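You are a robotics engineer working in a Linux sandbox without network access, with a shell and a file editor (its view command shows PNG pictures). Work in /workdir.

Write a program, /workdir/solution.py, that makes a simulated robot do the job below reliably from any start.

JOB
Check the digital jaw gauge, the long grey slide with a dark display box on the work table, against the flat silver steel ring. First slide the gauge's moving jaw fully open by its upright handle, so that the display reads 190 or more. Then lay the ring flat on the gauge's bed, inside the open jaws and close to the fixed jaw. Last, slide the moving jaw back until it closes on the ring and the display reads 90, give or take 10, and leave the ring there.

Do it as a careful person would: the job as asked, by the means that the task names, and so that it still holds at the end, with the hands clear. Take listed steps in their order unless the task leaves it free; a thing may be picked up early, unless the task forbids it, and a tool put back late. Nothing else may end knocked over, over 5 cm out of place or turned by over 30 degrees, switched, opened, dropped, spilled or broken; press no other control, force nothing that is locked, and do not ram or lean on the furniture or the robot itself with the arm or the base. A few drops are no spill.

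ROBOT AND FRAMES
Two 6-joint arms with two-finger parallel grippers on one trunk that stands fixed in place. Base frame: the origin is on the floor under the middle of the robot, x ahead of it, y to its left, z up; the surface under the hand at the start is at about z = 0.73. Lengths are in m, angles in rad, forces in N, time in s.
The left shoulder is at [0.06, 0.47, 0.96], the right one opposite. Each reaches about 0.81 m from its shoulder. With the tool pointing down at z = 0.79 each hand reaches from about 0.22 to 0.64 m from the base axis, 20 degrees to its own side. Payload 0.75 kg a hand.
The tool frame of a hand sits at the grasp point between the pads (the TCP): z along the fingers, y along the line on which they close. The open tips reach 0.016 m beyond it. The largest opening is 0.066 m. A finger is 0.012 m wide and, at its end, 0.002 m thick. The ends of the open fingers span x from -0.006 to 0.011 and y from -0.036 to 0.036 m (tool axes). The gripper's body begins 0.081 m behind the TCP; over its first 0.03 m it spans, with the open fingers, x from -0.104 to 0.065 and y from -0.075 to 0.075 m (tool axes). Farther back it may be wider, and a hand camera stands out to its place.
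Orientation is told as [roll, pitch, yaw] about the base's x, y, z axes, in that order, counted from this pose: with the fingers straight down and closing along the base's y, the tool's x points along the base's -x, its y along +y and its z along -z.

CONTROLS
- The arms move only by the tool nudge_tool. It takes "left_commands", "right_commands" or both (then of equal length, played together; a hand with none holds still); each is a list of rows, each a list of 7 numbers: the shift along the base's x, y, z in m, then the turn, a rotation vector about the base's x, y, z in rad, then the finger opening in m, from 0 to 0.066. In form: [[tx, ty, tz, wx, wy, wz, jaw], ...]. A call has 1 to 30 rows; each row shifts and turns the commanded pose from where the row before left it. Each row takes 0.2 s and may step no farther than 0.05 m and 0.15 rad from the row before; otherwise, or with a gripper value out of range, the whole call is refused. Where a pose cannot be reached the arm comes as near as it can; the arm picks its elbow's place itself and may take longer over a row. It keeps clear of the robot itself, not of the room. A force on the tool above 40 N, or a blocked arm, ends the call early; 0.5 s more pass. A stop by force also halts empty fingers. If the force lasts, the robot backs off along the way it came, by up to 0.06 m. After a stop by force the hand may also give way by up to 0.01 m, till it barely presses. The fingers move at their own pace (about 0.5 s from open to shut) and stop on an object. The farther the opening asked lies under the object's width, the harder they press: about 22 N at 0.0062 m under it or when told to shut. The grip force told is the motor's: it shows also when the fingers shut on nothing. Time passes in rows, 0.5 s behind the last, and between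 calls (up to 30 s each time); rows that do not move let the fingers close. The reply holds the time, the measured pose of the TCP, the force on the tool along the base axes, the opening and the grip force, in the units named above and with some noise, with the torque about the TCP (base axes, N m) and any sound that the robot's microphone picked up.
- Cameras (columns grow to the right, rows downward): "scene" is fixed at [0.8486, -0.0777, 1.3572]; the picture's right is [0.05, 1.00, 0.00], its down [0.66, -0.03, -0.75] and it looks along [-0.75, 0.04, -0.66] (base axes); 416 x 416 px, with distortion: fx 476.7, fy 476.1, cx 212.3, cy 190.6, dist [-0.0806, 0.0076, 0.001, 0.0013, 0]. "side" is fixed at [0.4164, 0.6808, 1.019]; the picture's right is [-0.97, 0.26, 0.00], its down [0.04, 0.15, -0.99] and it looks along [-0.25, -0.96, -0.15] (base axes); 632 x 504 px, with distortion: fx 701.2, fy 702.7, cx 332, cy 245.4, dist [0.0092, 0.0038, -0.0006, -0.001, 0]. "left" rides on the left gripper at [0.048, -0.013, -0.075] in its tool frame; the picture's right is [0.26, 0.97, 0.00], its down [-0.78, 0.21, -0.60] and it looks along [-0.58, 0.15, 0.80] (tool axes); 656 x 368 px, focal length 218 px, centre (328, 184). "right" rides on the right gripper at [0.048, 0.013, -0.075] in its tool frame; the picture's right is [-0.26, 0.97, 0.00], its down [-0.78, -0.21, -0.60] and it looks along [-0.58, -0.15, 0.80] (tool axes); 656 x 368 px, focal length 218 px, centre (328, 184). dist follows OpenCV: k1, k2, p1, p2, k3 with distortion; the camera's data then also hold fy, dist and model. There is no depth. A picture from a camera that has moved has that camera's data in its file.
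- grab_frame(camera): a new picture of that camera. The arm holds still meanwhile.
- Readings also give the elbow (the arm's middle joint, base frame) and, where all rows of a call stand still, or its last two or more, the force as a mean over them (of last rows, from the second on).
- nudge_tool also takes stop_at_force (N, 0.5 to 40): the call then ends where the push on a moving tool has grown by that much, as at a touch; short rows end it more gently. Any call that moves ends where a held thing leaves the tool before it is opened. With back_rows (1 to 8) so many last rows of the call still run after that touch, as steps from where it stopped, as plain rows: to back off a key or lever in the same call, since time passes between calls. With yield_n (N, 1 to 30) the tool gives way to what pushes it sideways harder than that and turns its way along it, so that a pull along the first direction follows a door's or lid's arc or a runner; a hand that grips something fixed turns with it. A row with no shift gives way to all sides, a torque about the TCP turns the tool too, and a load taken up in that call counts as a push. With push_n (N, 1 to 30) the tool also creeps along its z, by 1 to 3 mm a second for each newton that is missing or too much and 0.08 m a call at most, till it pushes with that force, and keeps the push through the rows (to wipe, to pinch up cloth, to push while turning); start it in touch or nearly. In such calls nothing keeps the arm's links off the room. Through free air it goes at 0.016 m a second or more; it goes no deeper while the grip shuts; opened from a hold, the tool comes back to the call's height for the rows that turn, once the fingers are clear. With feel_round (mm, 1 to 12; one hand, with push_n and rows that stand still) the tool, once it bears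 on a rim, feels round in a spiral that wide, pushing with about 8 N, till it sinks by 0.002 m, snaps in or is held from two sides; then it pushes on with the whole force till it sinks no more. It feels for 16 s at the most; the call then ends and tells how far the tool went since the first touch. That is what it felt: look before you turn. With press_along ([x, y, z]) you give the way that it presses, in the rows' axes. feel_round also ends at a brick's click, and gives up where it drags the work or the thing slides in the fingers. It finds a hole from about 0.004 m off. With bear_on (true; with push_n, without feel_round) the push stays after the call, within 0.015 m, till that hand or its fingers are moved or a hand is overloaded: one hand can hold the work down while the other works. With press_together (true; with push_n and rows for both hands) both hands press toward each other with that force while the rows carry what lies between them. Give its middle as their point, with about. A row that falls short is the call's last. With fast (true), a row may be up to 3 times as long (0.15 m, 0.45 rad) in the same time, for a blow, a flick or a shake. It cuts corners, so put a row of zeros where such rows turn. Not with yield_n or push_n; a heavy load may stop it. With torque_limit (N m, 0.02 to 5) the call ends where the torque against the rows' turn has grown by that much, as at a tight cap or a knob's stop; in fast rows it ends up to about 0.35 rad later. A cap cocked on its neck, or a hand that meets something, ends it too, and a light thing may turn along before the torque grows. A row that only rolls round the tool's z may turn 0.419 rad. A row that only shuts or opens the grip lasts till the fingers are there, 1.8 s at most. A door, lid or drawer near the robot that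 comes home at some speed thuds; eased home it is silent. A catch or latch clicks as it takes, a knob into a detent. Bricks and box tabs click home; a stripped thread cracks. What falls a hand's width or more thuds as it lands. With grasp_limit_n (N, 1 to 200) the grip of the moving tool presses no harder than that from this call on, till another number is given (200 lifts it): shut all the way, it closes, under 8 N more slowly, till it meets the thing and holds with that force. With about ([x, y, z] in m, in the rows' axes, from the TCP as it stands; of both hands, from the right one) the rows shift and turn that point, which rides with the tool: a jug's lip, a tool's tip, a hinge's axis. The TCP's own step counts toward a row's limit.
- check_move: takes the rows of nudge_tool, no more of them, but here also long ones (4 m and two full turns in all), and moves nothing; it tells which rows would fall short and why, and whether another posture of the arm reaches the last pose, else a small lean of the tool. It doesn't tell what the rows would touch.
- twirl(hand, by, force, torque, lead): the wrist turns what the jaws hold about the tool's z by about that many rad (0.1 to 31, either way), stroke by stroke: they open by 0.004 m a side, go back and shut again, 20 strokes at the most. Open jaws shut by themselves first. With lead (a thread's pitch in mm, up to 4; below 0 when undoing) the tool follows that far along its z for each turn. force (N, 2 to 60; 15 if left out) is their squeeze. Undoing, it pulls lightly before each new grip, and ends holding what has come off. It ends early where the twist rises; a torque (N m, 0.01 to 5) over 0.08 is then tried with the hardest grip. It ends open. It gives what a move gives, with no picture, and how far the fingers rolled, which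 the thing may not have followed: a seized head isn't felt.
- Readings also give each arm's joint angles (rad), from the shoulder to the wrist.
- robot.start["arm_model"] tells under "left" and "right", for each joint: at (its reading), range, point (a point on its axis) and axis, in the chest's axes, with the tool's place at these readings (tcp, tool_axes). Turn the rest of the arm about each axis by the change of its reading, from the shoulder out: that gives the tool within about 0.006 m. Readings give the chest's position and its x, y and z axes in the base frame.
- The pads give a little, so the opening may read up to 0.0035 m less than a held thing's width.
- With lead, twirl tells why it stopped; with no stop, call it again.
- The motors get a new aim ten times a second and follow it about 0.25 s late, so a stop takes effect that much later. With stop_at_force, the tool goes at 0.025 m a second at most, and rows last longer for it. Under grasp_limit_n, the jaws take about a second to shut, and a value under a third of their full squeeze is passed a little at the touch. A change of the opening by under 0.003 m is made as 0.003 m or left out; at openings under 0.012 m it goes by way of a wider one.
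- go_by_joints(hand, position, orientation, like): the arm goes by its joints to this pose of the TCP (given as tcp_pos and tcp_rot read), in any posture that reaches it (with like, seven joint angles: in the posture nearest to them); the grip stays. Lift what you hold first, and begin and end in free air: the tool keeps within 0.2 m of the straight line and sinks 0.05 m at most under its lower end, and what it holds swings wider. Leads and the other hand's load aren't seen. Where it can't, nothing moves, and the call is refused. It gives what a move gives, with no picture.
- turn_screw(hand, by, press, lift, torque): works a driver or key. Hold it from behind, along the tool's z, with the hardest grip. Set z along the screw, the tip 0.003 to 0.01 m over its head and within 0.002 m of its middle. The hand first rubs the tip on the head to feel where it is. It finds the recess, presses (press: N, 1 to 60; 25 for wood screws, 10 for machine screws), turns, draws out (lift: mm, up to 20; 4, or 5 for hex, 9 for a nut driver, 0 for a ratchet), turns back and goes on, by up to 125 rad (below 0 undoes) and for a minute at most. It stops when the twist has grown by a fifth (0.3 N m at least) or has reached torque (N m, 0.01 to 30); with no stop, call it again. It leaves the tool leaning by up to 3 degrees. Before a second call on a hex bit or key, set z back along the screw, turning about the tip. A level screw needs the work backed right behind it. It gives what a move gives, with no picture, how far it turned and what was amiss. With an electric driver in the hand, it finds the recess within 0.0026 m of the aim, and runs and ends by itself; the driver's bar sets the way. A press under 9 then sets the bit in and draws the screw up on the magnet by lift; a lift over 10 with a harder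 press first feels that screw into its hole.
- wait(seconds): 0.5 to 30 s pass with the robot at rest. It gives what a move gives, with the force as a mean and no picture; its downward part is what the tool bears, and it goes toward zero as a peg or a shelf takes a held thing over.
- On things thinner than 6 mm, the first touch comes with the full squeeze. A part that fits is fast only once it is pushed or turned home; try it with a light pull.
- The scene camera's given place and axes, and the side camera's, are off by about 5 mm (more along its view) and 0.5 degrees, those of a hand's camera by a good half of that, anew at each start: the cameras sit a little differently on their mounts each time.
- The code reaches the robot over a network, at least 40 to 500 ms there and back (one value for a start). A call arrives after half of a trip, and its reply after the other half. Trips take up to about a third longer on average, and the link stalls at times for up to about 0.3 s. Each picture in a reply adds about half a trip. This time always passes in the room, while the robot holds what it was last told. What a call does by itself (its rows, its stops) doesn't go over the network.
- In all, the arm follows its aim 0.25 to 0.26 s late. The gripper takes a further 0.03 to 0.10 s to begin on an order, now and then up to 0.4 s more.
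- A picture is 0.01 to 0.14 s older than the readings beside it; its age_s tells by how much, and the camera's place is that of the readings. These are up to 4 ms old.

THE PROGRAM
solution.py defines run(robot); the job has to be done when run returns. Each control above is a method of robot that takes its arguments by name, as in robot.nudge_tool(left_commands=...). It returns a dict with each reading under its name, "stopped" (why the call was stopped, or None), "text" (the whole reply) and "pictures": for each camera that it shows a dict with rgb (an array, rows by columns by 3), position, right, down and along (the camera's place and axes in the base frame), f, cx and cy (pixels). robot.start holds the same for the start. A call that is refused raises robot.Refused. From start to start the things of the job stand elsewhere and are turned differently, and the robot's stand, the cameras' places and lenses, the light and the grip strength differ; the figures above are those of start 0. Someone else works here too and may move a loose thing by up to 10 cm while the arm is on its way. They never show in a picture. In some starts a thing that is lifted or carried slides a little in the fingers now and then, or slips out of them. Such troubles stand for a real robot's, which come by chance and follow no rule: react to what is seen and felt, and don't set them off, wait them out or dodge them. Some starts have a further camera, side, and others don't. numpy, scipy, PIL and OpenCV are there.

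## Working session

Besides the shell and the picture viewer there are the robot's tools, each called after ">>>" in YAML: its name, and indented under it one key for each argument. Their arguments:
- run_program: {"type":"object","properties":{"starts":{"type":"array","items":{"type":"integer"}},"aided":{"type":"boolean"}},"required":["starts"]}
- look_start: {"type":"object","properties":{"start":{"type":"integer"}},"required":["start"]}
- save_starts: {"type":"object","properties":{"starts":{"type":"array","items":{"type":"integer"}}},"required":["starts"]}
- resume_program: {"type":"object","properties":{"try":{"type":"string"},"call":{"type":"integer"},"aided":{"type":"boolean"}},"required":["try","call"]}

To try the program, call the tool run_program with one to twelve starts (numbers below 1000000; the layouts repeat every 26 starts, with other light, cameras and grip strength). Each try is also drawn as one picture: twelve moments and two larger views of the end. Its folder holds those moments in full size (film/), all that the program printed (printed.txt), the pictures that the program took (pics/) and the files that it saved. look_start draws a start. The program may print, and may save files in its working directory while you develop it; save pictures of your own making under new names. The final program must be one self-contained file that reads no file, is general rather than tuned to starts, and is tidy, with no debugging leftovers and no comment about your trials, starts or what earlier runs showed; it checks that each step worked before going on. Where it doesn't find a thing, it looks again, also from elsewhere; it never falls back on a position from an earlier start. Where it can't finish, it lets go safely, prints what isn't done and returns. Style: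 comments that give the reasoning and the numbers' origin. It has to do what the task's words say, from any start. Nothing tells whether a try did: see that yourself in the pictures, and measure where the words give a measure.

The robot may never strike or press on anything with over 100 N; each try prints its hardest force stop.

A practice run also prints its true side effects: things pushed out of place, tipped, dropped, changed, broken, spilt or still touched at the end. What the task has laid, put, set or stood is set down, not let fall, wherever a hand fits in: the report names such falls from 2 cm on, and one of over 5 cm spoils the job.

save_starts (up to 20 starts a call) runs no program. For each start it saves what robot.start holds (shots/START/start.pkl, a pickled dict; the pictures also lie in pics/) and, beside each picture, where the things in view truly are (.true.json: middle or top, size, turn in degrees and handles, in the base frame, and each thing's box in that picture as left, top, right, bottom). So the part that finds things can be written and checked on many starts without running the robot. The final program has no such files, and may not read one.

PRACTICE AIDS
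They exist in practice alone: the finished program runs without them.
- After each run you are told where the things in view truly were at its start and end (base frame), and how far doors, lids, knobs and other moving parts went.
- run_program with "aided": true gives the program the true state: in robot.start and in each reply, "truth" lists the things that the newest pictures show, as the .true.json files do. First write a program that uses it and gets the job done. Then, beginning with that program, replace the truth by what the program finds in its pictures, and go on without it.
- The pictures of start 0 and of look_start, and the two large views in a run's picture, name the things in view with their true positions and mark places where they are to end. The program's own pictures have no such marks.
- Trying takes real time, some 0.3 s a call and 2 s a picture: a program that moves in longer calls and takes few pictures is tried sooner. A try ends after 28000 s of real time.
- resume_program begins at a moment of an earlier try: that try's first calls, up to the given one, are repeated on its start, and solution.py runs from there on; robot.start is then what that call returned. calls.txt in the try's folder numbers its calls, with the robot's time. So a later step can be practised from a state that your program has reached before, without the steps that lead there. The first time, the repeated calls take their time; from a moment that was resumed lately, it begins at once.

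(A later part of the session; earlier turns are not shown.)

```bash
cd /workdir && cat dev/shim.py && for r in 030_start138 032_start164 032_start169 032_start180 034_start69; do echo "== $r"; grep -m1 -B9 "passed its limit" runs/$r/dbg.txt | cut -c1-230; done
```

```text
# ---------------------------------------------------------------------------------- development only
import pickle, time, traceback
np.set_printoptions(linewidth=220, suppress=True, precision=4)
STATE = {"t": 0.0, "truth": {}}
def mm(v): return np.round(np.asarray(v) * 1000, 1)
OUT = [None]
def dbg(*a): print("%6.1f" % STATE["t"], *a, file=OUT[0], flush=True)
import builtins
def print(*a, **k):
    builtins.print(*a, **k)
    if "file" not in k and OUT[0]: dbg("PRINT", *a)
def truth(gauge):
    T = STATE["truth"]
    if "jaw gauge bed" not in T: return ""
    b = T["jaw gauge bed"]; R = turn(np.radians(b["yaw"]) * UP); g = Pose(np.array(b["top"]) - 0.055 * R[:, 0], R)
    s = ""
    if "ring gauge" in T: s += " TRUE ring %s tilt %s" % (mm(g.into(np.array(T["ring gauge"]["centre"]) + 0.009 * UP)), T["ring gauge"].get("tilt"))
    if "sliding gauge jaw" in T: s += " gap %.1f" % (200 - 1000 * T["sliding gauge jaw"].get("now", np.nan))
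    return s
class Spy:
    def __init__(s, robot):
        s.r, s.start, s.Refused, s.L = robot, robot.start, robot.Refused, [("start", {}, robot.start)]
        s.note(robot.start)
    def note(s, rep):
        STATE["t"] = rep.get("time_s", STATE["t"])
        for t in rep.get("truth") or []: STATE["truth"][t["name"]] = t
    def __getattr__(s, name):
        def call(**kw):
            rep = getattr(s.r, name)(**kw); s.L.append((name, kw, rep)); s.note(rep)
            if name == "nudge_tool":
                h = "left" if "left_commands" in kw else "right"
                extra = [l for l in rep["text"].split("\n") if not l.startswith(("left", "right", "chest", "time_s", "stops so far"))]
                dbg("    #%d" % (len(s.L) - 1), h, rep[h + "_tcp_pos"], "F", rep[h + "_wrist_force"], "w", rep[h + "_width"], rep[h + "_finger_force"], *extra)
            else: dbg("    #%d" % (len(s.L) - 1), name, kw)
            return rep
        return call
if "run" in globals():
    real_run = run
    def run(robot):
        spy = Spy(robot); OUT[0] = open("dbg.txt", "w")
        try: real_run(spy)
        finally:
            if SAVE_LOG: pickle.dump(spy.L, open("log.pkl", "wb"))
SAVE_LOG = True
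== 030_start138
  68.9   register q 0.72 n 169 move [ 0.2  0.1 -0.2] [-0.1 -3.2  0.5] gap 188.4  TRUE ring [146.8 157.4  -4. ] tilt 0 gap 191.1
  68.9   offsets [-19.6  17.8 -47.9  34.3  53.7  -5.2] tcp in gauge [205.5  -1.6  78.2]
  68.9 leg ask 11.9 moved 10.4 gap 188.4 trail 1.8  TRUE ring [146.8 157.4  -4. ] tilt 0 gap 191.1
  70.6     #52 left [0.4038, 0.1374, 0.8282] F [20.2, -26.0, -12.9] w 0.0264 32.4
  70.6    follow left 3 way [-1 -1  1 -1 -1  1] short [-6.4 -9.2 15.   0.5  8.6 -8.2] fric [ 2.6 20.3  4.   4.8  4.7  3.3] droop [  2.2 -30.2  -7.6   1.2   4.8   0.8] err [-1.3  7.1 -0.2 14.6  7.1  2. ] False
  70.6     #53 grab_frame {'camera': 'left'}
  70.6   register q 0.72 n 193 move [ 1.6  0.8 -0.5] [-4.   3.8 -5.6] gap 196.5  TRUE ring [146.8 157.4  -4. ] tilt 0 gap 200.0
  70.6   offsets [-12.5  17.4 -48.1  24.6  60.2  12.4] tcp in gauge [214.    0.2  78.7]
  70.6 leg ask 16.1 moved 8.2 gap 196.5 trail 1.4  TRUE ring [146.8 157.4  -4. ] tilt 0 gap 200.0
  72.2     #54 left [0.4037, 0.1374, 0.8278] F [-2.1, 6.0, -0.6] w 0.026 31.7 stopped in row 4 (left hand): the force on the tool passed its limit at 40 N (the readings are from after the stop); the commanded pose is now the measu
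== 032_start164
  64.1   register q 0.74 n 263 move [ 0.4 -0.4  0.1] [ 1.8 -0.   1. ] gap 186.7  TRUE ring [146.8 157.4  -4. ] tilt 0 gap 189.4
  64.1   offsets [ -4.6  21.  -53.2  30.1  61.5  18.5] tcp in gauge [204.   -1.8  79.3]
  64.1 leg ask 6.3 moved 6.9 gap 186.7 trail -1.9  TRUE ring [146.8 157.4  -4. ] tilt 0 gap 189.4
  65.9     #45 left [0.404, 0.1377, 0.83] F [19.7, -24.7, -10.0] w 0.0273 32.8
  65.9    follow left 3 way [-1 -1  1 -1 -1  1] short [-4.7 -3.3  6.4  3.9 11.  -5.2] fric [ 3.8 17.6  9.3  1.6  6.   2. ] droop [  1.6 -25.3   0.7  -4.   -0.5   1.4] err [-0.9  5.  -0.8 11.9  8.4  5.9] False
  65.9     #46 grab_frame {'camera': 'left'}
  65.9   register q 0.76 n 260 move [ 0.3 -0.2  0.1] [ 1.5 -2.7  1.4] gap 197.4  TRUE ring [146.8 157.4  -4. ] tilt 0 gap 200.0
  65.9   offsets [ -5.9  20.  -51.8  35.   60.2  13. ] tcp in gauge [214.9  -1.7  79.7]
  65.9 leg ask 15.8 moved 10.8 gap 197.4 trail -0.6  TRUE ring [146.8 157.4  -4. ] tilt 0 gap 200.0
  67.5     #47 left [0.4036, 0.1378, 0.8304] F [-0.7, 2.2, -0.2] w 0.0272 32.6 stopped in row 3 (left hand): the force on the tool passed its limit at 40 N (the readings are from after the stop); the commanded pose is now the meas
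== 032_start169
  34.3   register q 0.68 n 278 move [-2.  -0.3 -0.3] [-2.   2.1 -2.1] gap 166.4  TRUE ring [185.7 245.9  -4. ] tilt 0 gap 165.7
  34.3   offsets [ -9.6  34.3 -66.6  26.7  76.   25.8] tcp in gauge [183.7  -1.6  77.2]
  34.3 leg ask 49.5 moved 53.3 gap 166.4 trail -0.5  TRUE ring [185.7 245.9  -4. ] tilt 0 gap 165.7
  36.1     #21 right [0.4534, 0.0372, 0.8335] F [-15.5, -23.5, 4.9] w 0.0273 33.0
  36.1    follow right 2 way [ 1  1 -1  1  1  1] short [-3.1 -1.1  2.5  0.5 -0.4 -3.9] fric [ 1.5 17.4 13.6  3.   1.5  8. ] droop [  0.4 -21.7   0.6  -5.3  -3.5   4.2] err [ 1.2 -1.5 -0.2 -2.2  0.3  0.3] False
  36.1     #22 grab_frame {'camera': 'right'}
  36.1   register q 0.68 n 272 move [ 0.9  1.9 -1.5] [ -9.8   2.8 -12.8] gap 183.4  TRUE ring [185.7 245.9  -4. ] tilt 0 gap 185.6
  36.1   offsets [-12.8  11.3 -24.8  30.1  44.1  17.8] tcp in gauge [201.6   0.8  78.6]
  36.1 leg ask 17.7 moved 16.9 gap 183.4 trail -3.8  TRUE ring [185.7 245.9  -4. ] tilt 0 gap 185.6
  38.5     #23 right [0.4513, 0.0515, 0.8323] F [12.6, 21.7, 3.6] w 0.0255 33.3 stopped in row 5 (right hand): the force on the tool passed its limit at 40 N (the readings are from after the stop); the commanded pose is now the me
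== 032_start180
  57.0     #40 grab_frame {'camera': 'left'}
  57.0   register q 0.65 n 207 move [ 0.  -0.3 -0.4] [ 0.9  2.6 -1.1] gap 136.8  TRUE ring [219.2 137.6  -4. ] tilt 0 gap 138.4
  57.0   offsets [-31.1  22.6 -57.   76.5  45.9 -25.8] tcp in gauge [153.4  -2.7  78.4]
  59.3     #41 left [0.4088, 0.0766, 0.8303] F [13.5, -20.1, -5.2] w 0.0273 33.2
  59.3    follow left 6 way [-1 -1  1 -1 -1 -1] short [ 1.   1.3 -0.5  2.7  2.  -3.2] fric [ 2.6 20.2  9.3  4.5  3.4  3.3] droop [ -0.2 -32.9   1.3   2.2  -6.3  -2.4] err [-0.9 -0.2 -0.7  1.9  3.2 -2.2] False
  59.3     #42 grab_frame {'camera': 'left'}
  59.3   register q 0.70 n 171 move [ 1.5  0.3 -1.7] [ -7.3 -13.2  -5.9] gap 188.3  TRUE ring [219.2 137.6  -4. ] tilt 0 gap 191.8
  59.3   offsets [-30.2  25.9 -72.1  87.1  71.4 -29.6] tcp in gauge [205.2  -2.2  80.8]
  59.3 leg ask 52.0 moved 51.4 gap 188.3 trail 2.0  TRUE ring [219.2 137.6  -4. ] tilt 0 gap 191.8
  61.2     #43 left [0.406, 0.0845, 0.8306] F [1.3, -1.5, 1.1] w 0.0272 33.3 stopped in row 4 (left hand): the force on the tool passed its limit at 40 N (the readings are from after the stop); the commanded pose is now the measur
== 034_start69
 213.1   register q 0.62 n 206 move [-2.3 -1.2  1.3] [3.  2.5 2.9] gap 105.0  TRUE ring [55.3 -3.1 18. ] tilt 0 gap 107.1
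 213.1   offsets [ 11.4   8.2 -25.2  49.4  -5.8  33.1] tcp in gauge [122.2  -0.9  75.5]
 213.1 leg ask 38.6 moved 38.3 gap 105.0 trail -2.8  TRUE ring [55.3 -3.1 18. ] tilt 0 gap 107.1
 215.1     #130 left [0.4363, 0.0346, 0.8265] F [-15.8, 21.3, 1.4] w 0.0255 33.7
 215.1    follow left 4 way [ 1  1 -1  1  1 -1] short [ 0.   3.4 -6.1 -1.4  0.1 -2.2] fric [ 1.8 18.1  8.   1.7  4.   3.7] droop [  0.5 -22.1 -14.3  -2.2  -0.7   0.2] err [ 0.9 -0.9  0.  -0.7 -2.5 -2.6] False
 215.1     #131 grab_frame {'camera': 'left'}
 215.1   register q 0.61 n 221 move [-2.2 -1.8 -0. ] [ 10.2 -12.6   7.7] gap 89.7  TRUE ring [44.9 -3.8 18. ] tilt 0 gap 89.4
 215.1   offsets [  0.2   4.5 -20.4  69.7 -13.6   8.7] tcp in gauge [106.2  -2.7  75.3]
 215.1 leg ask 18.3 moved 15.3 gap 89.7 trail 0.3  TRUE ring [44.9 -3.8 18. ] tilt 0 gap 89.4
 216.9     #132 left [0.4367, 0.0344, 0.8263] F [4.1, -6.8, 3.2] w 0.0253 32.9 stopped in row 3 (left hand): the force on the tool passed its limit at 40 N (the readings are from after the stop); the commanded pose is now the meas
```

>>> run_program:
  starts: [218,219,220,221,222,223,224,225,226,227,228,229]

```text
start 218: the program ran to its end; ended at 212 s after 128 calls; force stops 0; side effects: none; picture: runs/037_start218/film.png
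truly, at the start (base frame, m): sliding gauge jaw middle [0.499, -0.098, 0.782], slid to 0.19 (shut 0.0, open 0.2); ring gauge middle [0.244, -0.061, 0.739], turned -179.0 degrees; jaw gauge bed top [0.491, -0.067, 0.752], turned 103.0 degrees; aluminium blank middle [0.344, -0.268, 0.801], turned 90.0 degrees; nylon blank middle [0.367, -0.363, 0.801], turned 90.0 degrees; blank tray middle [0.414, -0.352, 0.745], turned 103.0 degrees; digital kitchen scale middle [0.375, 0.296, 0.739], turned 103.0 degrees; aluminium blank middle [0.389, -0.459, 0.801], turned 90.0 degrees; aluminium blank middle [0.661, 0.086, 0.793], turned 90.0 degrees; stepped pin middle [0.579, 0.303, 0.792], turned 90.0 degrees; digital kitchen scale tare button middle [0.446, 0.369, 0.749], slid to -0.0 (shut 0.0, open 0.002); stepped pin middle [0.67, 0.221, 0.792], turned 90.0 degrees; brass slug middle [0.666, -0.067, 0.75], turned 90.0 degrees
truly, at the end (base frame, m): sliding gauge jaw middle [0.48, -0.021, 0.782], slid to 0.1107 (shut 0.0, open 0.2); ring gauge middle [0.492, -0.078, 0.761], turned -174.0 degrees; jaw gauge bed top [0.491, -0.067, 0.752], turned 103.0 degrees; aluminium blank middle [0.389, -0.459, 0.801], turned 90.0 degrees; nylon blank middle [0.367, -0.363, 0.801], turned 90.0 degrees; aluminium blank middle [0.344, -0.268, 0.801], turned 90.0 degrees; blank tray middle [0.414, -0.352, 0.745], turned 103.0 degrees; digital kitchen scale middle [0.375, 0.296, 0.739], turned 103.0 degrees; green parts bin middle [0.466, -0.617, 0.765], turned 105.0 degrees
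truly, parts that move: sliding gauge jaw slides from 0 (shut) to 200 (open) mm: 190 at the start, -0 to 190.7 on the way, 110.7 at the end; digital kitchen scale tare button slides from 0 (shut) to 2 (open) mm: -0 at the start, -0 to -0 on the way, -0 at the end; small spray bottle trigger turns from 0 (shut) to 20 (open) degrees: -0 at the start, -0 to -0 on the way, -0 at the end
Done: the jaw is closed on the ring, at a gap of 90 mm.

start 219: the program ran to its end; ended at 138 s after 92 calls; force stops 0; side effects: none; picture: runs/037_start219/film.png
truly, at the start (base frame, m): sliding gauge jaw middle [0.549, -0.148, 0.782], slid to 0.19 (shut 0.0, open 0.2); ring gauge middle [0.305, -0.086, 0.739], turned -89.0 degrees; jaw gauge bed top [0.541, -0.117, 0.752], turned 103.0 degrees; aluminium blank middle [0.394, -0.318, 0.801], turned 90.0 degrees; nylon blank middle [0.417, -0.413, 0.801], turned 90.0 degrees; digital kitchen scale middle [0.425, 0.246, 0.739], turned 103.0 degrees; blank tray middle [0.465, -0.402, 0.745], turned 103.0 degrees; aluminium blank middle [0.439, -0.509, 0.801], turned 90.0 degrees; digital kitchen scale tare button middle [0.496, 0.319, 0.749], slid to -0.0 (shut 0.0, open 0.002); stepped pin middle [0.629, 0.253, 0.792], turned 90.0 degrees; chip brush middle [0.228, 0.344, 0.738], turned -177.0 degrees; aluminium blank middle [0.711, 0.036, 0.793], turned 90.0 degrees; stepped pin middle [0.72, 0.172, 0.792], turned 90.0 degrees; brass slug middle [0.716, -0.117, 0.75], turned 90.0 degrees
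truly, at the end (base frame, m): sliding gauge jaw middle [0.53, -0.07, 0.782], slid to 0.11 (shut 0.0, open 0.2); ring gauge middle [0.542, -0.127, 0.761], turned -79.0 degrees; jaw gauge bed top [0.541, -0.117, 0.752], turned 103.0 degrees; nylon blank middle [0.417, -0.413, 0.801], turned 90.0 degrees; aluminium blank middle [0.439, -0.509, 0.801], turned 90.0 degrees; aluminium blank middle [0.394, -0.318, 0.801], turned 90.0 degrees; chip brush middle [0.228, 0.344, 0.738], turned -177.0 degrees; blank tray middle [0.465, -0.402, 0.745], turned 103.0 degrees; rubber stamp middle [0.501, 0.49, 0.769], turned 103.0 degrees; ink pad middle [0.44, 0.62, 0.738], turned 103.0 degrees; digital kitchen scale tare button middle [0.496, 0.319, 0.749], slid to -0.0 (shut 0.0, open 0.002); digital kitchen scale middle [0.425, 0.246, 0.739], turned 103.0 degrees; green parts bin middle [0.517, -0.667, 0.765], turned 105.0 degrees
truly, parts that move: sliding gauge jaw slides from 0 (shut) to 200 (open) mm: 190 at the start, -0 to 190.2 on the way, 110 at the end; digital kitchen scale tare button slides from 0 (shut) to 2 (open) mm: -0 at the start, -0 to -0 on the way, -0 at the end; small spray bottle trigger turns from 0 (shut) to 20 (open) degrees: -0 at the start, -0 to -0 on the way, -0 at the end
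Done: the jaw is closed on the ring, at a gap of 90 mm.

start 220: the program ran to its end; ended at 187 s after 128 calls; force stops 0; side effects: none; picture: runs/037_start220/film.png
truly, at the start (base frame, m): sliding gauge jaw middle [0.499, -0.098, 0.782], slid to 0.19 (shut 0.0, open 0.2); ring gauge middle [0.311, -0.013, 0.739], turned -180.0 degrees; jaw gauge bed top [0.491, -0.067, 0.752], turned 103.0 degrees; aluminium blank middle [0.344, -0.268, 0.801], turned 90.0 degrees; digital kitchen scale middle [0.375, 0.296, 0.739], turned 103.0 degrees; nylon blank middle [0.367, -0.363, 0.801], turned 90.0 degrees; digital kitchen scale tare button middle [0.446, 0.369, 0.749], slid to -0.0 (shut 0.0, open 0.002); blank tray middle [0.414, -0.352, 0.745], turned 103.0 degrees; stepped pin middle [0.579, 0.303, 0.792], turned 90.0 degrees; aluminium blank middle [0.389, -0.459, 0.801], turned 90.0 degrees; chip brush middle [0.178, 0.393, 0.738], turned -177.0 degrees; aluminium blank middle [0.661, 0.086, 0.793], turned 90.0 degrees; stepped pin middle [0.67, 0.221, 0.792], turned 90.0 degrees
truly, at the end (base frame, m): sliding gauge jaw middle [0.481, -0.022, 0.782], slid to 0.1112 (shut 0.0, open 0.2); ring gauge middle [0.495, -0.077, 0.761], turned -158.0 degrees; jaw gauge bed top [0.491, -0.067, 0.752], turned 103.0 degrees; aluminium blank middle [0.389, -0.459, 0.801], turned 90.0 degrees; nylon blank middle [0.367, -0.363, 0.801], turned 90.0 degrees; aluminium blank middle [0.344, -0.268, 0.801], turned 90.0 degrees; chip brush middle [0.178, 0.393, 0.738], turned -177.0 degrees; digital kitchen scale tare button middle [0.446, 0.369, 0.749], slid to -0.0 (shut 0.0, open 0.002); digital kitchen scale middle [0.375, 0.296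, 0.739], turned 103.0 degrees; blank tray middle [0.414, -0.352, 0.745], turned 103.0 degrees; green parts bin middle [0.466, -0.617, 0.765], turned 105.0 degrees; stepped pin middle [0.579, 0.303, 0.792], turned 90.0 degrees
truly, parts that move: sliding gauge jaw slides from 0 (shut) to 200 (open) mm: 190 at the start, -0 to 190.5 on the way, 111.2 at the end; digital kitchen scale tare button slides from 0 (shut) to 2 (open) mm: -0 at the start, -0 to -0 on the way, -0 at the end
Done: the jaw is closed on the ring, at a gap of 89 mm.

start 221: the program ran to its end; ended at 257 s after 135 calls; force stops 0; side effects: none; picture: runs/037_start221/film.png
truly, at the start (base frame, m): sliding gauge jaw middle [0.499, -0.148, 0.782], slid to 0.19 (shut 0.0, open 0.2); ring gauge middle [0.222, -0.045, 0.739], turned 0.0 degrees; jaw gauge bed top [0.491, -0.117, 0.752], turned 103.0 degrees; aluminium blank middle [0.344, -0.318, 0.801], turned 90.0 degrees; nylon blank middle [0.367, -0.413, 0.801], turned 90.0 degrees; blank tray middle [0.414, -0.402, 0.745], turned 103.0 degrees; aluminium blank middle [0.389, -0.509, 0.801], turned 90.0 degrees; digital kitchen scale middle [0.375, 0.246, 0.739], turned 103.0 degrees; steel v-block middle [0.657, -0.386, 0.758], turned 107.0 degrees; stepped pin middle [0.579, 0.253, 0.792], turned 90.0 degrees; digital kitchen scale tare button middle [0.446, 0.319, 0.749], slid to -0.0 (shut 0.0, open 0.002); aluminium blank middle [0.661, 0.036, 0.793], turned 90.0 degrees; brass slug middle [0.666, -0.117, 0.75], turned 90.0 degrees; stepped pin middle [0.67, 0.171, 0.792], turned 90.0 degrees; steel slug middle [0.752, -0.22, 0.755], turned 90.0 degrees; chip brush middle [0.178, 0.343, 0.738], turned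 -177.0 degrees
truly, at the end (base frame, m): sliding gauge jaw middle [0.48, -0.071, 0.782], slid to 0.1101 (shut 0.0, open 0.2); ring gauge middle [0.492, -0.127, 0.761], turned 10.0 degrees; jaw gauge bed top [0.491, -0.117, 0.752], turned 103.0 degrees; nylon blank middle [0.367, -0.413, 0.801], turned 90.0 degrees; aluminium blank middle [0.389, -0.509, 0.801], turned 90.0 degrees; aluminium blank middle [0.344, -0.318, 0.801], turned 90.0 degrees; blank tray middle [0.414, -0.402, 0.745], turned 103.0 degrees; rubber stamp middle [0.452, 0.49, 0.769], turned 103.0 degrees; chip brush middle [0.178, 0.343, 0.738], turned -177.0 degrees; digital kitchen scale tare button middle [0.446, 0.319, 0.749], slid to -0.0 (shut 0.0, open 0.002); ink pad middle [0.391, 0.619, 0.738], turned 103.0 degrees; green parts bin middle [0.466, -0.667, 0.765], turned 105.0 degrees; digital kitchen scale middle [0.375, 0.246, 0.739], turned 103.0 degrees
truly, parts that move: sliding gauge jaw slides from 0 (shut) to 200 (open) mm: 190 at the start, -0 to 190 on the way, 110.1 at the end; digital kitchen scale tare button slides from 0 (shut) to 2 (open) mm: -0 at the start, -0 to -0 on the way, -0 at the end; small spray bottle trigger turns from 0 (shut) to 20 (open) degrees: -0 at the start, -0 to -0 on the way, -0 at the end
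Looking again, since the ring is not where it was
Done: the jaw is closed on the ring, at a gap of 90 mm.

start 222: the program ran to its end; ended at 149 s after 101 calls; force stops 0; side effects: none; picture: runs/037_start222/film.png
truly, at the start (base frame, m): sliding gauge jaw middle [0.499, -0.198, 0.782], slid to 0.19 (shut 0.0, open 0.2); ring gauge middle [0.252, -0.099, 0.739], turned 0.0 degrees; jaw gauge bed top [0.491, -0.167, 0.752], turned 103.0 degrees; aluminium blank middle [0.344, -0.368, 0.801], turned 90.0 degrees; nylon blank middle [0.367, -0.463, 0.801], turned 90.0 degrees; digital kitchen scale middle [0.375, 0.196, 0.739], turned 103.0 degrees; blank tray middle [0.414, -0.452, 0.745], turned 103.0 degrees; aluminium blank middle [0.389, -0.559, 0.801], turned 90.0 degrees; digital kitchen scale tare button middle [0.446, 0.269, 0.749], slid to -0.0 (shut 0.0, open 0.002); stepped pin middle [0.579, 0.203, 0.792], turned 90.0 degrees; chip brush middle [0.178, 0.293, 0.738], turned -177.0 degrees; aluminium blank middle [0.661, -0.014, 0.793], turned 90.0 degrees; stepped pin middle [0.67, 0.121, 0.792], turned 90.0 degrees; steel v-block middle [0.657, -0.436, 0.758], turned 107.0 degrees; brass slug middle [0.666, -0.167, 0.75], turned 90.0 degrees; rubber stamp middle [0.452, 0.44, 0.769], turned 103.0 degrees
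truly, at the end (base frame, m): sliding gauge jaw middle [0.48, -0.12, 0.782], slid to 0.1096 (shut 0.0, open 0.2); ring gauge middle [0.495, -0.176, 0.761], turned 8.0 degrees; jaw gauge bed top [0.491, -0.167, 0.752], turned 103.0 degrees; nylon blank middle [0.367, -0.463, 0.801], turned 90.0 degrees; aluminium blank middle [0.344, -0.368, 0.801], turned 90.0 degrees; aluminium blank middle [0.389, -0.559, 0.801], turned 90.0 degrees; blank tray middle [0.414, -0.452, 0.745], turned 103.0 degrees; rubber stamp middle [0.452, 0.44, 0.769], turned 103.0 degrees; ink pad middle [0.391, 0.569, 0.738], turned 103.0 degrees; chip brush middle [0.178, 0.293, 0.738], turned -177.0 degrees; digital kitchen scale tare button middle [0.446, 0.269, 0.749], slid to -0.0 (shut 0.0, open 0.002); digital kitchen scale middle [0.375, 0.196, 0.739], turned 103.0 degrees; green parts bin middle [0.466, -0.717, 0.765], turned 105.0 degrees; batch card middle [0.537, 0.645, 0.73], turned 107.0 degrees; marker pen middle [0.603, 0.496, 0.739], turned 163.0 degrees
truly, parts that move: sliding gauge jaw slides from 0 (shut) to 200 (open) mm: 190 at the start, -0 to 190 on the way, 109.6 at the end; digital kitchen scale tare button slides from 0 (shut) to 2 (open) mm: -0 at the start, -0 to -0 on the way, -0 at the end; small spray bottle trigger turns from 0 (shut) to 20 (open) degrees: -0 at the start, -0 to -0 on the way, -0 at the end
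Done: the jaw is closed on the ring, at a gap of 91 mm.

start 223: the program ran to its end; ended at 204 s after 123 calls; force stops 0; side effects: none; picture: runs/037_start223/film.png
truly, at the start (base frame, m): sliding gauge jaw middle [0.549, -0.248, 0.782], slid to 0.19 (shut 0.0, open 0.2); ring gauge middle [0.294, -0.151, 0.739], turned 89.0 degrees; jaw gauge bed top [0.541, -0.217, 0.752], turned 103.0 degrees; aluminium blank middle [0.394, -0.418, 0.801], turned 90.0 degrees; nylon blank middle [0.417, -0.513, 0.801], turned 90.0 degrees; digital kitchen scale middle [0.425, 0.146, 0.739], turned 103.0 degrees; blank tray middle [0.464, -0.502, 0.745], turned 103.0 degrees; aluminium blank middle [0.439, -0.609, 0.801], turned 90.0 degrees; digital kitchen scale tare button middle [0.496, 0.219, 0.749], slid to -0.0 (shut 0.0, open 0.002); chip brush middle [0.228, 0.243, 0.738], turned -177.0 degrees; stepped pin middle [0.629, 0.153, 0.792], turned 90.0 degrees; steel v-block middle [0.707, -0.486, 0.758], turned 107.0 degrees; brass slug middle [0.716, -0.217, 0.75], turned 90.0 degrees; aluminium blank middle [0.711, -0.064, 0.793], turned 90.0 degrees; steel slug middle [0.802, -0.32, 0.755], turned 90.0 degrees; stepped pin middle [0.72, 0.071, 0.792], turned 90.0 degrees
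truly, at the end (base frame, m): sliding gauge jaw middle [0.53, -0.17, 0.782], slid to 0.1101 (shut 0.0, open 0.2); ring gauge middle [0.542, -0.227, 0.761], turned 166.0 degrees; jaw gauge bed top [0.541, -0.217, 0.752], turned 103.0 degrees; aluminium blank middle [0.394, -0.418, 0.801], turned 90.0 degrees; nylon blank middle [0.417, -0.513, 0.801], turned 90.0 degrees; aluminium blank middle [0.439, -0.609, 0.801], turned 90.0 degrees; blank tray middle [0.464, -0.502, 0.745], turned 103.0 degrees; ink pad middle [0.441, 0.519, 0.738], turned 103.0 degrees; rubber stamp middle [0.502, 0.39, 0.769], turned 103.0 degrees; chip brush middle [0.228, 0.243, 0.738], turned -177.0 degrees
truly, parts that move: sliding gauge jaw slides from 0 (shut) to 200 (open) mm: 190 at the start, -0 to 190 on the way, 110.1 at the end; digital kitchen scale tare button slides from 0 (shut) to 2 (open) mm: -0 at the start, -0 to -0 on the way, -0 at the end; small spray bottle trigger turns from 0 (shut) to 20 (open) degrees: -0 at the start, -0 to -0 on the way, -0 at the end
The carry was held up: stopped in row 11 (right hand): the held thing left the tool; the commanded pose is now the measured one
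Looking again, since the ring is not in the fingers
Done: the jaw is closed on the ring, at a gap of 90 mm.

start 224: the program ran to its end; ended at 228 s after 149 calls; force stops 0; side effects: none; picture: runs/037_start224/film.png
truly, at the start (base frame, m): sliding gauge jaw middle [0.499, -0.098, 0.782], slid to 0.19 (shut 0.0, open 0.2); ring gauge middle [0.316, 0.004, 0.739], turned -89.0 degrees; jaw gauge bed top [0.491, -0.067, 0.752], turned 103.0 degrees; aluminium blank middle [0.344, -0.268, 0.801], turned 90.0 degrees; nylon blank middle [0.367, -0.363, 0.801], turned 90.0 degrees; digital kitchen scale middle [0.375, 0.296, 0.739], turned 103.0 degrees; blank tray middle [0.414, -0.352, 0.745], turned 103.0 degrees; aluminium blank middle [0.389, -0.459, 0.801], turned 90.0 degrees; stepped pin middle [0.579, 0.303, 0.792], turned 90.0 degrees; chip brush middle [0.178, 0.393, 0.738], turned -177.0 degrees; aluminium blank middle [0.661, 0.086, 0.793], turned 90.0 degrees; steel v-block middle [0.657, -0.336, 0.758], turned 107.0 degrees; stepped pin middle [0.67, 0.221, 0.792], turned 90.0 degrees; brass slug middle [0.666, -0.067, 0.75], turned 90.0 degrees
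truly, at the end (base frame, m): sliding gauge jaw middle [0.48, -0.021, 0.782], slid to 0.1108 (shut 0.0, open 0.2); ring gauge middle [0.494, -0.077, 0.761], turned -85.0 degrees; jaw gauge bed top [0.491, -0.067, 0.752], turned 103.0 degrees; aluminium blank middle [0.389, -0.459, 0.801], turned 90.0 degrees; nylon blank middle [0.367, -0.363, 0.801], turned 90.0 degrees; aluminium blank middle [0.344, -0.268, 0.801], turned 90.0 degrees; chip brush middle [0.178, 0.393, 0.738], turned -177.0 degrees; blank tray middle [0.414, -0.352, 0.745], turned 103.0 degrees; digital kitchen scale middle [0.375, 0.296, 0.739], turned 103.0 degrees; green parts bin middle [0.466, -0.617, 0.765], turned 105.0 degrees; stepped pin middle [0.579, 0.303, 0.792], turned 90.0 degrees
truly, parts that move: sliding gauge jaw slides from 0 (shut) to 200 (open) mm: 190 at the start, -0 to 190.4 on the way, 110.8 at the end; digital kitchen scale tare button slides from 0 (shut) to 2 (open) mm: -0 at the start, -0 to -0 on the way, -0 at the end
Looking again, since the ring is not where it was
Done: the jaw is closed on the ring, at a gap of 90 mm.

start 225: the program ran to its end; ended at 203 s after 117 calls; force stops 0; side effects: none; picture: runs/037_start225/film.png
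truly, at the start (base frame, m): sliding gauge jaw middle [0.449, -0.048, 0.782], slid to 0.19 (shut 0.0, open 0.2); ring gauge middle [0.241, -0.004, 0.739], turned 89.0 degrees; jaw gauge bed top [0.441, -0.017, 0.752], turned 103.0 degrees; aluminium blank middle [0.294, -0.218, 0.801], turned 90.0 degrees; nylon blank middle [0.317, -0.313, 0.801], turned 90.0 degrees; blank tray middle [0.364, -0.302, 0.745], turned 103.0 degrees; aluminium blank middle [0.339, -0.409, 0.801], turned 90.0 degrees; digital kitchen scale middle [0.325, 0.346, 0.739], turned 103.0 degrees; stepped pin middle [0.529, 0.353, 0.792], turned 90.0 degrees; brass slug middle [0.616, -0.017, 0.75], turned 90.0 degrees; aluminium blank middle [0.611, 0.136, 0.793], turned 90.0 degrees; digital kitchen scale tare button middle [0.396, 0.419, 0.749], slid to -0.0 (shut 0.0, open 0.002); steel v-block middle [0.607, -0.286, 0.758], turned 107.0 degrees; stepped pin middle [0.62, 0.272, 0.792], turned 90.0 degrees
truly, at the end (base frame, m): sliding gauge jaw middle [0.431, 0.029, 0.782], slid to 0.1112 (shut 0.0, open 0.2); ring gauge middle [0.444, -0.027, 0.761], turned 143.0 degrees; jaw gauge bed top [0.441, -0.017, 0.752], turned 103.0 degrees; aluminium blank middle [0.339, -0.409, 0.801], turned 90.0 degrees; nylon blank middle [0.317, -0.313, 0.801], turned 90.0 degrees; green parts bin middle [0.416, -0.567, 0.765], turned 105.0 degrees; digital kitchen scale tare button middle [0.396, 0.419, 0.749], slid to -0.0 (shut 0.0, open 0.002); aluminium blank middle [0.294, -0.218, 0.801], turned 90.0 degrees; digital kitchen scale middle [0.325, 0.346, 0.739], turned 103.0 degrees; blank tray middle [0.364, -0.302, 0.745], turned 103.0 degrees; stepped pin middle [0.529, 0.353, 0.792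], turned 90.0 degrees; chip brush middle [0.128, 0.444, 0.738], turned -177.0 degrees; marker pen middle [0.553, 0.646, 0.739], turned 163.0 degrees
truly, parts that move: sliding gauge jaw slides from 0 (shut) to 200 (open) mm: 190 at the start, -0 to 190.2 on the way, 111.2 at the end; digital kitchen scale tare button slides from 0 (shut) to 2 (open) mm: -0 at the start, -0 to -0 on the way, -0 at the end
Done: the jaw is closed on the ring, at a gap of 88 mm.

start 226: the program ran to its end; ended at 160 s after 112 calls; force stops 0; side effects: none; picture: runs/037_start226/film.png
truly, at the start (base frame, m): sliding gauge jaw middle [0.549, -0.148, 0.782], slid to 0.19 (shut 0.0, open 0.2); ring gauge middle [0.329, -0.129, 0.739], turned -90.0 degrees; jaw gauge bed top [0.541, -0.117, 0.752], turned 103.0 degrees; aluminium blank middle [0.394, -0.318, 0.801], turned 90.0 degrees; nylon blank middle [0.417, -0.413, 0.801], turned 90.0 degrees; digital kitchen scale middle [0.425, 0.246, 0.739], turned 103.0 degrees; aluminium blank middle [0.439, -0.509, 0.801], turned 90.0 degrees; blank tray middle [0.464, -0.402, 0.745], turned 103.0 degrees; digital kitchen scale tare button middle [0.496, 0.319, 0.749], slid to -0.0 (shut 0.0, open 0.002); stepped pin middle [0.629, 0.253, 0.792], turned 90.0 degrees; chip brush middle [0.228, 0.343, 0.738], turned -177.0 degrees; aluminium blank middle [0.711, 0.036, 0.793], turned 90.0 degrees; steel v-block middle [0.707, -0.386, 0.758], turned 107.0 degrees; stepped pin middle [0.72, 0.171, 0.792], turned 90.0 degrees
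truly, at the end (base frame, m): sliding gauge jaw middle [0.531, -0.071, 0.782], slid to 0.111 (shut 0.0, open 0.2); ring gauge middle [0.543, -0.127, 0.761], turned -68.0 degrees; jaw gauge bed top [0.541, -0.117, 0.752], turned 103.0 degrees; nylon blank middle [0.417, -0.413, 0.801], turned 90.0 degrees; aluminium blank middle [0.439, -0.509, 0.801], turned 90.0 degrees; aluminium blank middle [0.394, -0.318, 0.801], turned 90.0 degrees; chip brush middle [0.228, 0.343, 0.738], turned -177.0 degrees; blank tray middle [0.464, -0.402, 0.745], turned 103.0 degrees; rubber stamp middle [0.502, 0.49, 0.769], turned 103.0 degrees; ink pad middle [0.441, 0.619, 0.738], turned 103.0 degrees; digital kitchen scale tare button middle [0.496, 0.319, 0.749], slid to -0.0 (shut 0.0, open 0.002); digital kitchen scale middle [0.425, 0.246, 0.739], turned 103.0 degrees; green parts bin middle [0.516, -0.667, 0.765], turned 105.0 degrees
truly, parts that move: sliding gauge jaw slides from 0 (shut) to 200 (open) mm: 190 at the start, -0 to 190 on the way, 111 at the end; digital kitchen scale tare button slides from 0 (shut) to 2 (open) mm: -0 at the start, -0 to -0 on the way, -0 at the end; small spray bottle trigger turns from 0 (shut) to 20 (open) degrees: -0 at the start, -0 to -0 on the way, -0 at the end
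Done: the jaw is closed on the ring, at a gap of 89 mm.

start 227: the program ran to its end; ended at 204 s after 123 calls; force stops 2, the hardest at 40 N; side effects: none; picture: runs/037_start227/film.png
truly, at the start (base frame, m): sliding gauge jaw middle [0.499, -0.048, 0.782], slid to 0.19 (shut 0.0, open 0.2); ring gauge middle [0.287, 0.035, 0.739], turned -1.0 degrees; jaw gauge bed top [0.491, -0.017, 0.752], turned 103.0 degrees; aluminium blank middle [0.344, -0.218, 0.801], turned 90.0 degrees; nylon blank middle [0.367, -0.313, 0.801], turned 90.0 degrees; digital kitchen scale middle [0.375, 0.346, 0.739], turned 103.0 degrees; stepped pin middle [0.579, 0.353, 0.792], turned 90.0 degrees; blank tray middle [0.414, -0.302, 0.745], turned 103.0 degrees; aluminium blank middle [0.389, -0.409, 0.801], turned 90.0 degrees; stepped pin middle [0.67, 0.271, 0.792], turned 90.0 degrees; aluminium blank middle [0.661, 0.136, 0.793], turned 90.0 degrees; chip brush middle [0.178, 0.443, 0.738], turned -177.0 degrees; brass slug middle [0.666, -0.017, 0.75], turned 90.0 degrees; rubber stamp middle [0.452, 0.59, 0.769], turned 103.0 degrees
truly, at the end (base frame, m): sliding gauge jaw middle [0.48, 0.029, 0.782], slid to 0.1102 (shut 0.0, open 0.2); ring gauge middle [0.498, -0.026, 0.761], turned -141.0 degrees; jaw gauge bed top [0.491, -0.017, 0.752], turned 103.0 degrees; aluminium blank middle [0.389, -0.409, 0.801], turned 90.0 degrees; nylon blank middle [0.367, -0.313, 0.801], turned 90.0 degrees; digital kitchen scale middle [0.375, 0.346, 0.739], turned 103.0 degrees; aluminium blank middle [0.344, -0.218, 0.801], turned 90.0 degrees; green parts bin middle [0.466, -0.567, 0.765], turned 105.0 degrees; blank tray middle [0.414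, -0.302, 0.745], turned 103.0 degrees; stepped pin middle [0.579, 0.353, 0.792], turned 90.0 degrees
truly, parts that move: sliding gauge jaw slides from 0 (shut) to 200 (open) mm: 190 at the start, -0 to 190 on the way, 110.2 at the end; digital kitchen scale tare button slides from 0 (shut) to 2 (open) mm: -0 at the start, -0 to -0 on the way, -0 at the end
Looking again, since the ring is not where it was
The carry was held up: stopped in row 7 (right hand): the force on the tool passed its limit at 40 N (the readings are from after the stop); the commanded pose is now the measured one
Looking again, since stopped in row 3 (right hand): the force on the tool passed its limit at 40 N (the readings are from after the stop); the commanded pose is now the measured one
Done: the jaw is closed on the ring, at a gap of 89 mm.

start 228: the program ran to its end; ended at 204 s after 107 calls; force stops 0; side effects: none; picture: runs/037_start228/film.png
truly, at the start (base frame, m): sliding gauge jaw middle [0.549, -0.098, 0.782], slid to 0.19 (shut 0.0, open 0.2); ring gauge middle [0.308, -0.026, 0.739], turned -180.0 degrees; jaw gauge bed top [0.541, -0.067, 0.752], turned 103.0 degrees; digital kitchen scale middle [0.425, 0.296, 0.739], turned 103.0 degrees; digital kitchen scale tare button middle [0.496, 0.369, 0.749], slid to -0.0 (shut 0.0, open 0.002); stepped pin middle [0.629, 0.303, 0.792], turned 90.0 degrees; green parts bin middle [0.516, -0.617, 0.765], turned 105.0 degrees; aluminium blank middle [0.439, -0.459, 0.801], turned 90.0 degrees; aluminium blank middle [0.711, 0.086, 0.793], turned 90.0 degrees; stepped pin middle [0.72, 0.221, 0.792], turned 90.0 degrees; chip brush middle [0.228, 0.393, 0.738], turned -177.0 degrees; nylon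 blank middle [0.417, -0.363, 0.801], turned 90.0 degrees; brass slug middle [0.716, -0.067, 0.75], turned 90.0 degrees; aluminium blank middle [0.394, -0.268, 0.801], turned 90.0 degrees
truly, at the end (base frame, m): sliding gauge jaw middle [0.53, -0.021, 0.782], slid to 0.1107 (shut 0.0, open 0.2); ring gauge middle [0.546, -0.077, 0.761], turned 81.0 degrees; jaw gauge bed top [0.541, -0.067, 0.752], turned 103.0 degrees; aluminium blank middle [0.439, -0.459, 0.801], turned 90.0 degrees; nylon blank middle [0.417, -0.363, 0.801], turned 90.0 degrees; chip brush middle [0.228, 0.393, 0.738], turned -177.0 degrees; aluminium blank middle [0.394, -0.268, 0.801], turned 90.0 degrees; digital kitchen scale tare button middle [0.496, 0.369, 0.749], slid to -0.0 (shut 0.0, open 0.002); digital kitchen scale middle [0.425, 0.296, 0.739], turned 103.0 degrees; blank tray middle [0.464, -0.352, 0.745], turned 103.0 degrees; green parts bin middle [0.516, -0.617, 0.765], turned 105.0 degrees
truly, parts that move: sliding gauge jaw slides from 0 (shut) to 200 (open) mm: 190 at the start, -0 to 190 on the way, 110.7 at the end; digital kitchen scale tare button slides from 0 (shut) to 2 (open) mm: -0 at the start, -0 to -0 on the way, -0 at the end
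Done: the jaw is closed on the ring, at a gap of 90 mm.

start 229: the program ran to its end; ended at 186 s after 120 calls; force stops 1, the hardest at 40 N; side effects: none; picture: runs/037_start229/film.png
truly, at the start (base frame, m): sliding gauge jaw middle [0.549, -0.148, 0.782], slid to 0.19 (shut 0.0, open 0.2); ring gauge middle [0.301, -0.042, 0.739], turned 89.0 degrees; jaw gauge bed top [0.541, -0.117, 0.752], turned 103.0 degrees; aluminium blank middle [0.394, -0.318, 0.801], turned 90.0 degrees; nylon blank middle [0.417, -0.413, 0.801], turned 90.0 degrees; digital kitchen scale middle [0.425, 0.246, 0.739], turned 103.0 degrees; blank tray middle [0.464, -0.402, 0.745], turned 103.0 degrees; aluminium blank middle [0.439, -0.509, 0.801], turned 90.0 degrees; chip brush middle [0.228, 0.343, 0.738], turned -177.0 degrees; stepped pin middle [0.629, 0.253, 0.792], turned 90.0 degrees; aluminium blank middle [0.711, 0.036, 0.793], turned 90.0 degrees; steel v-block middle [0.707, -0.386, 0.758], turned 107.0 degrees; stepped pin middle [0.72, 0.171, 0.792], turned 90.0 degrees; brass slug middle [0.716, -0.117, 0.75], turned 90.0 degrees
truly, at the end (base frame, m): sliding gauge jaw middle [0.531, -0.073, 0.782], slid to 0.1122 (shut 0.0, open 0.2); ring gauge middle [0.549, -0.127, 0.761], turned 116.0 degrees; jaw gauge bed top [0.541, -0.117, 0.752], turned 103.0 degrees; nylon blank middle [0.417, -0.413, 0.801], turned 90.0 degrees; aluminium blank middle [0.439, -0.509, 0.801], turned 90.0 degrees; aluminium blank middle [0.394, -0.318, 0.801], turned 90.0 degrees; chip brush middle [0.228, 0.343, 0.738], turned -177.0 degrees; blank tray middle [0.464, -0.402, 0.745], turned 103.0 degrees; rubber stamp middle [0.502, 0.49,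 0.769], turned 103.0 degrees; ink pad middle [0.441, 0.619, 0.738], turned 103.0 degrees; digital kitchen scale middle [0.425, 0.246, 0.739], turned 103.0 degrees; green parts bin middle [0.516, -0.667, 0.765], turned 105.0 degrees
truly, parts that move: sliding gauge jaw slides from 0 (shut) to 200 (open) mm: 190 at the start, -0 to 190 on the way, 112.2 at the end; digital kitchen scale tare button slides from 0 (shut) to 2 (open) mm: -0 at the start, -0 to -0 on the way, -0 at the end; small spray bottle trigger turns from 0 (shut) to 20 (open) degrees: -0 at the start, -0 to -0 on the way, -0 at the end
Looking again, since stopped in row 5 (right hand): the force on the tool passed its limit at 40 N (the readings are from after the stop); the commanded pose is now the measured one
Looking again, since the ring is not where it was
Done: the jaw is closed on the ring, at a gap of 87 mm.
```

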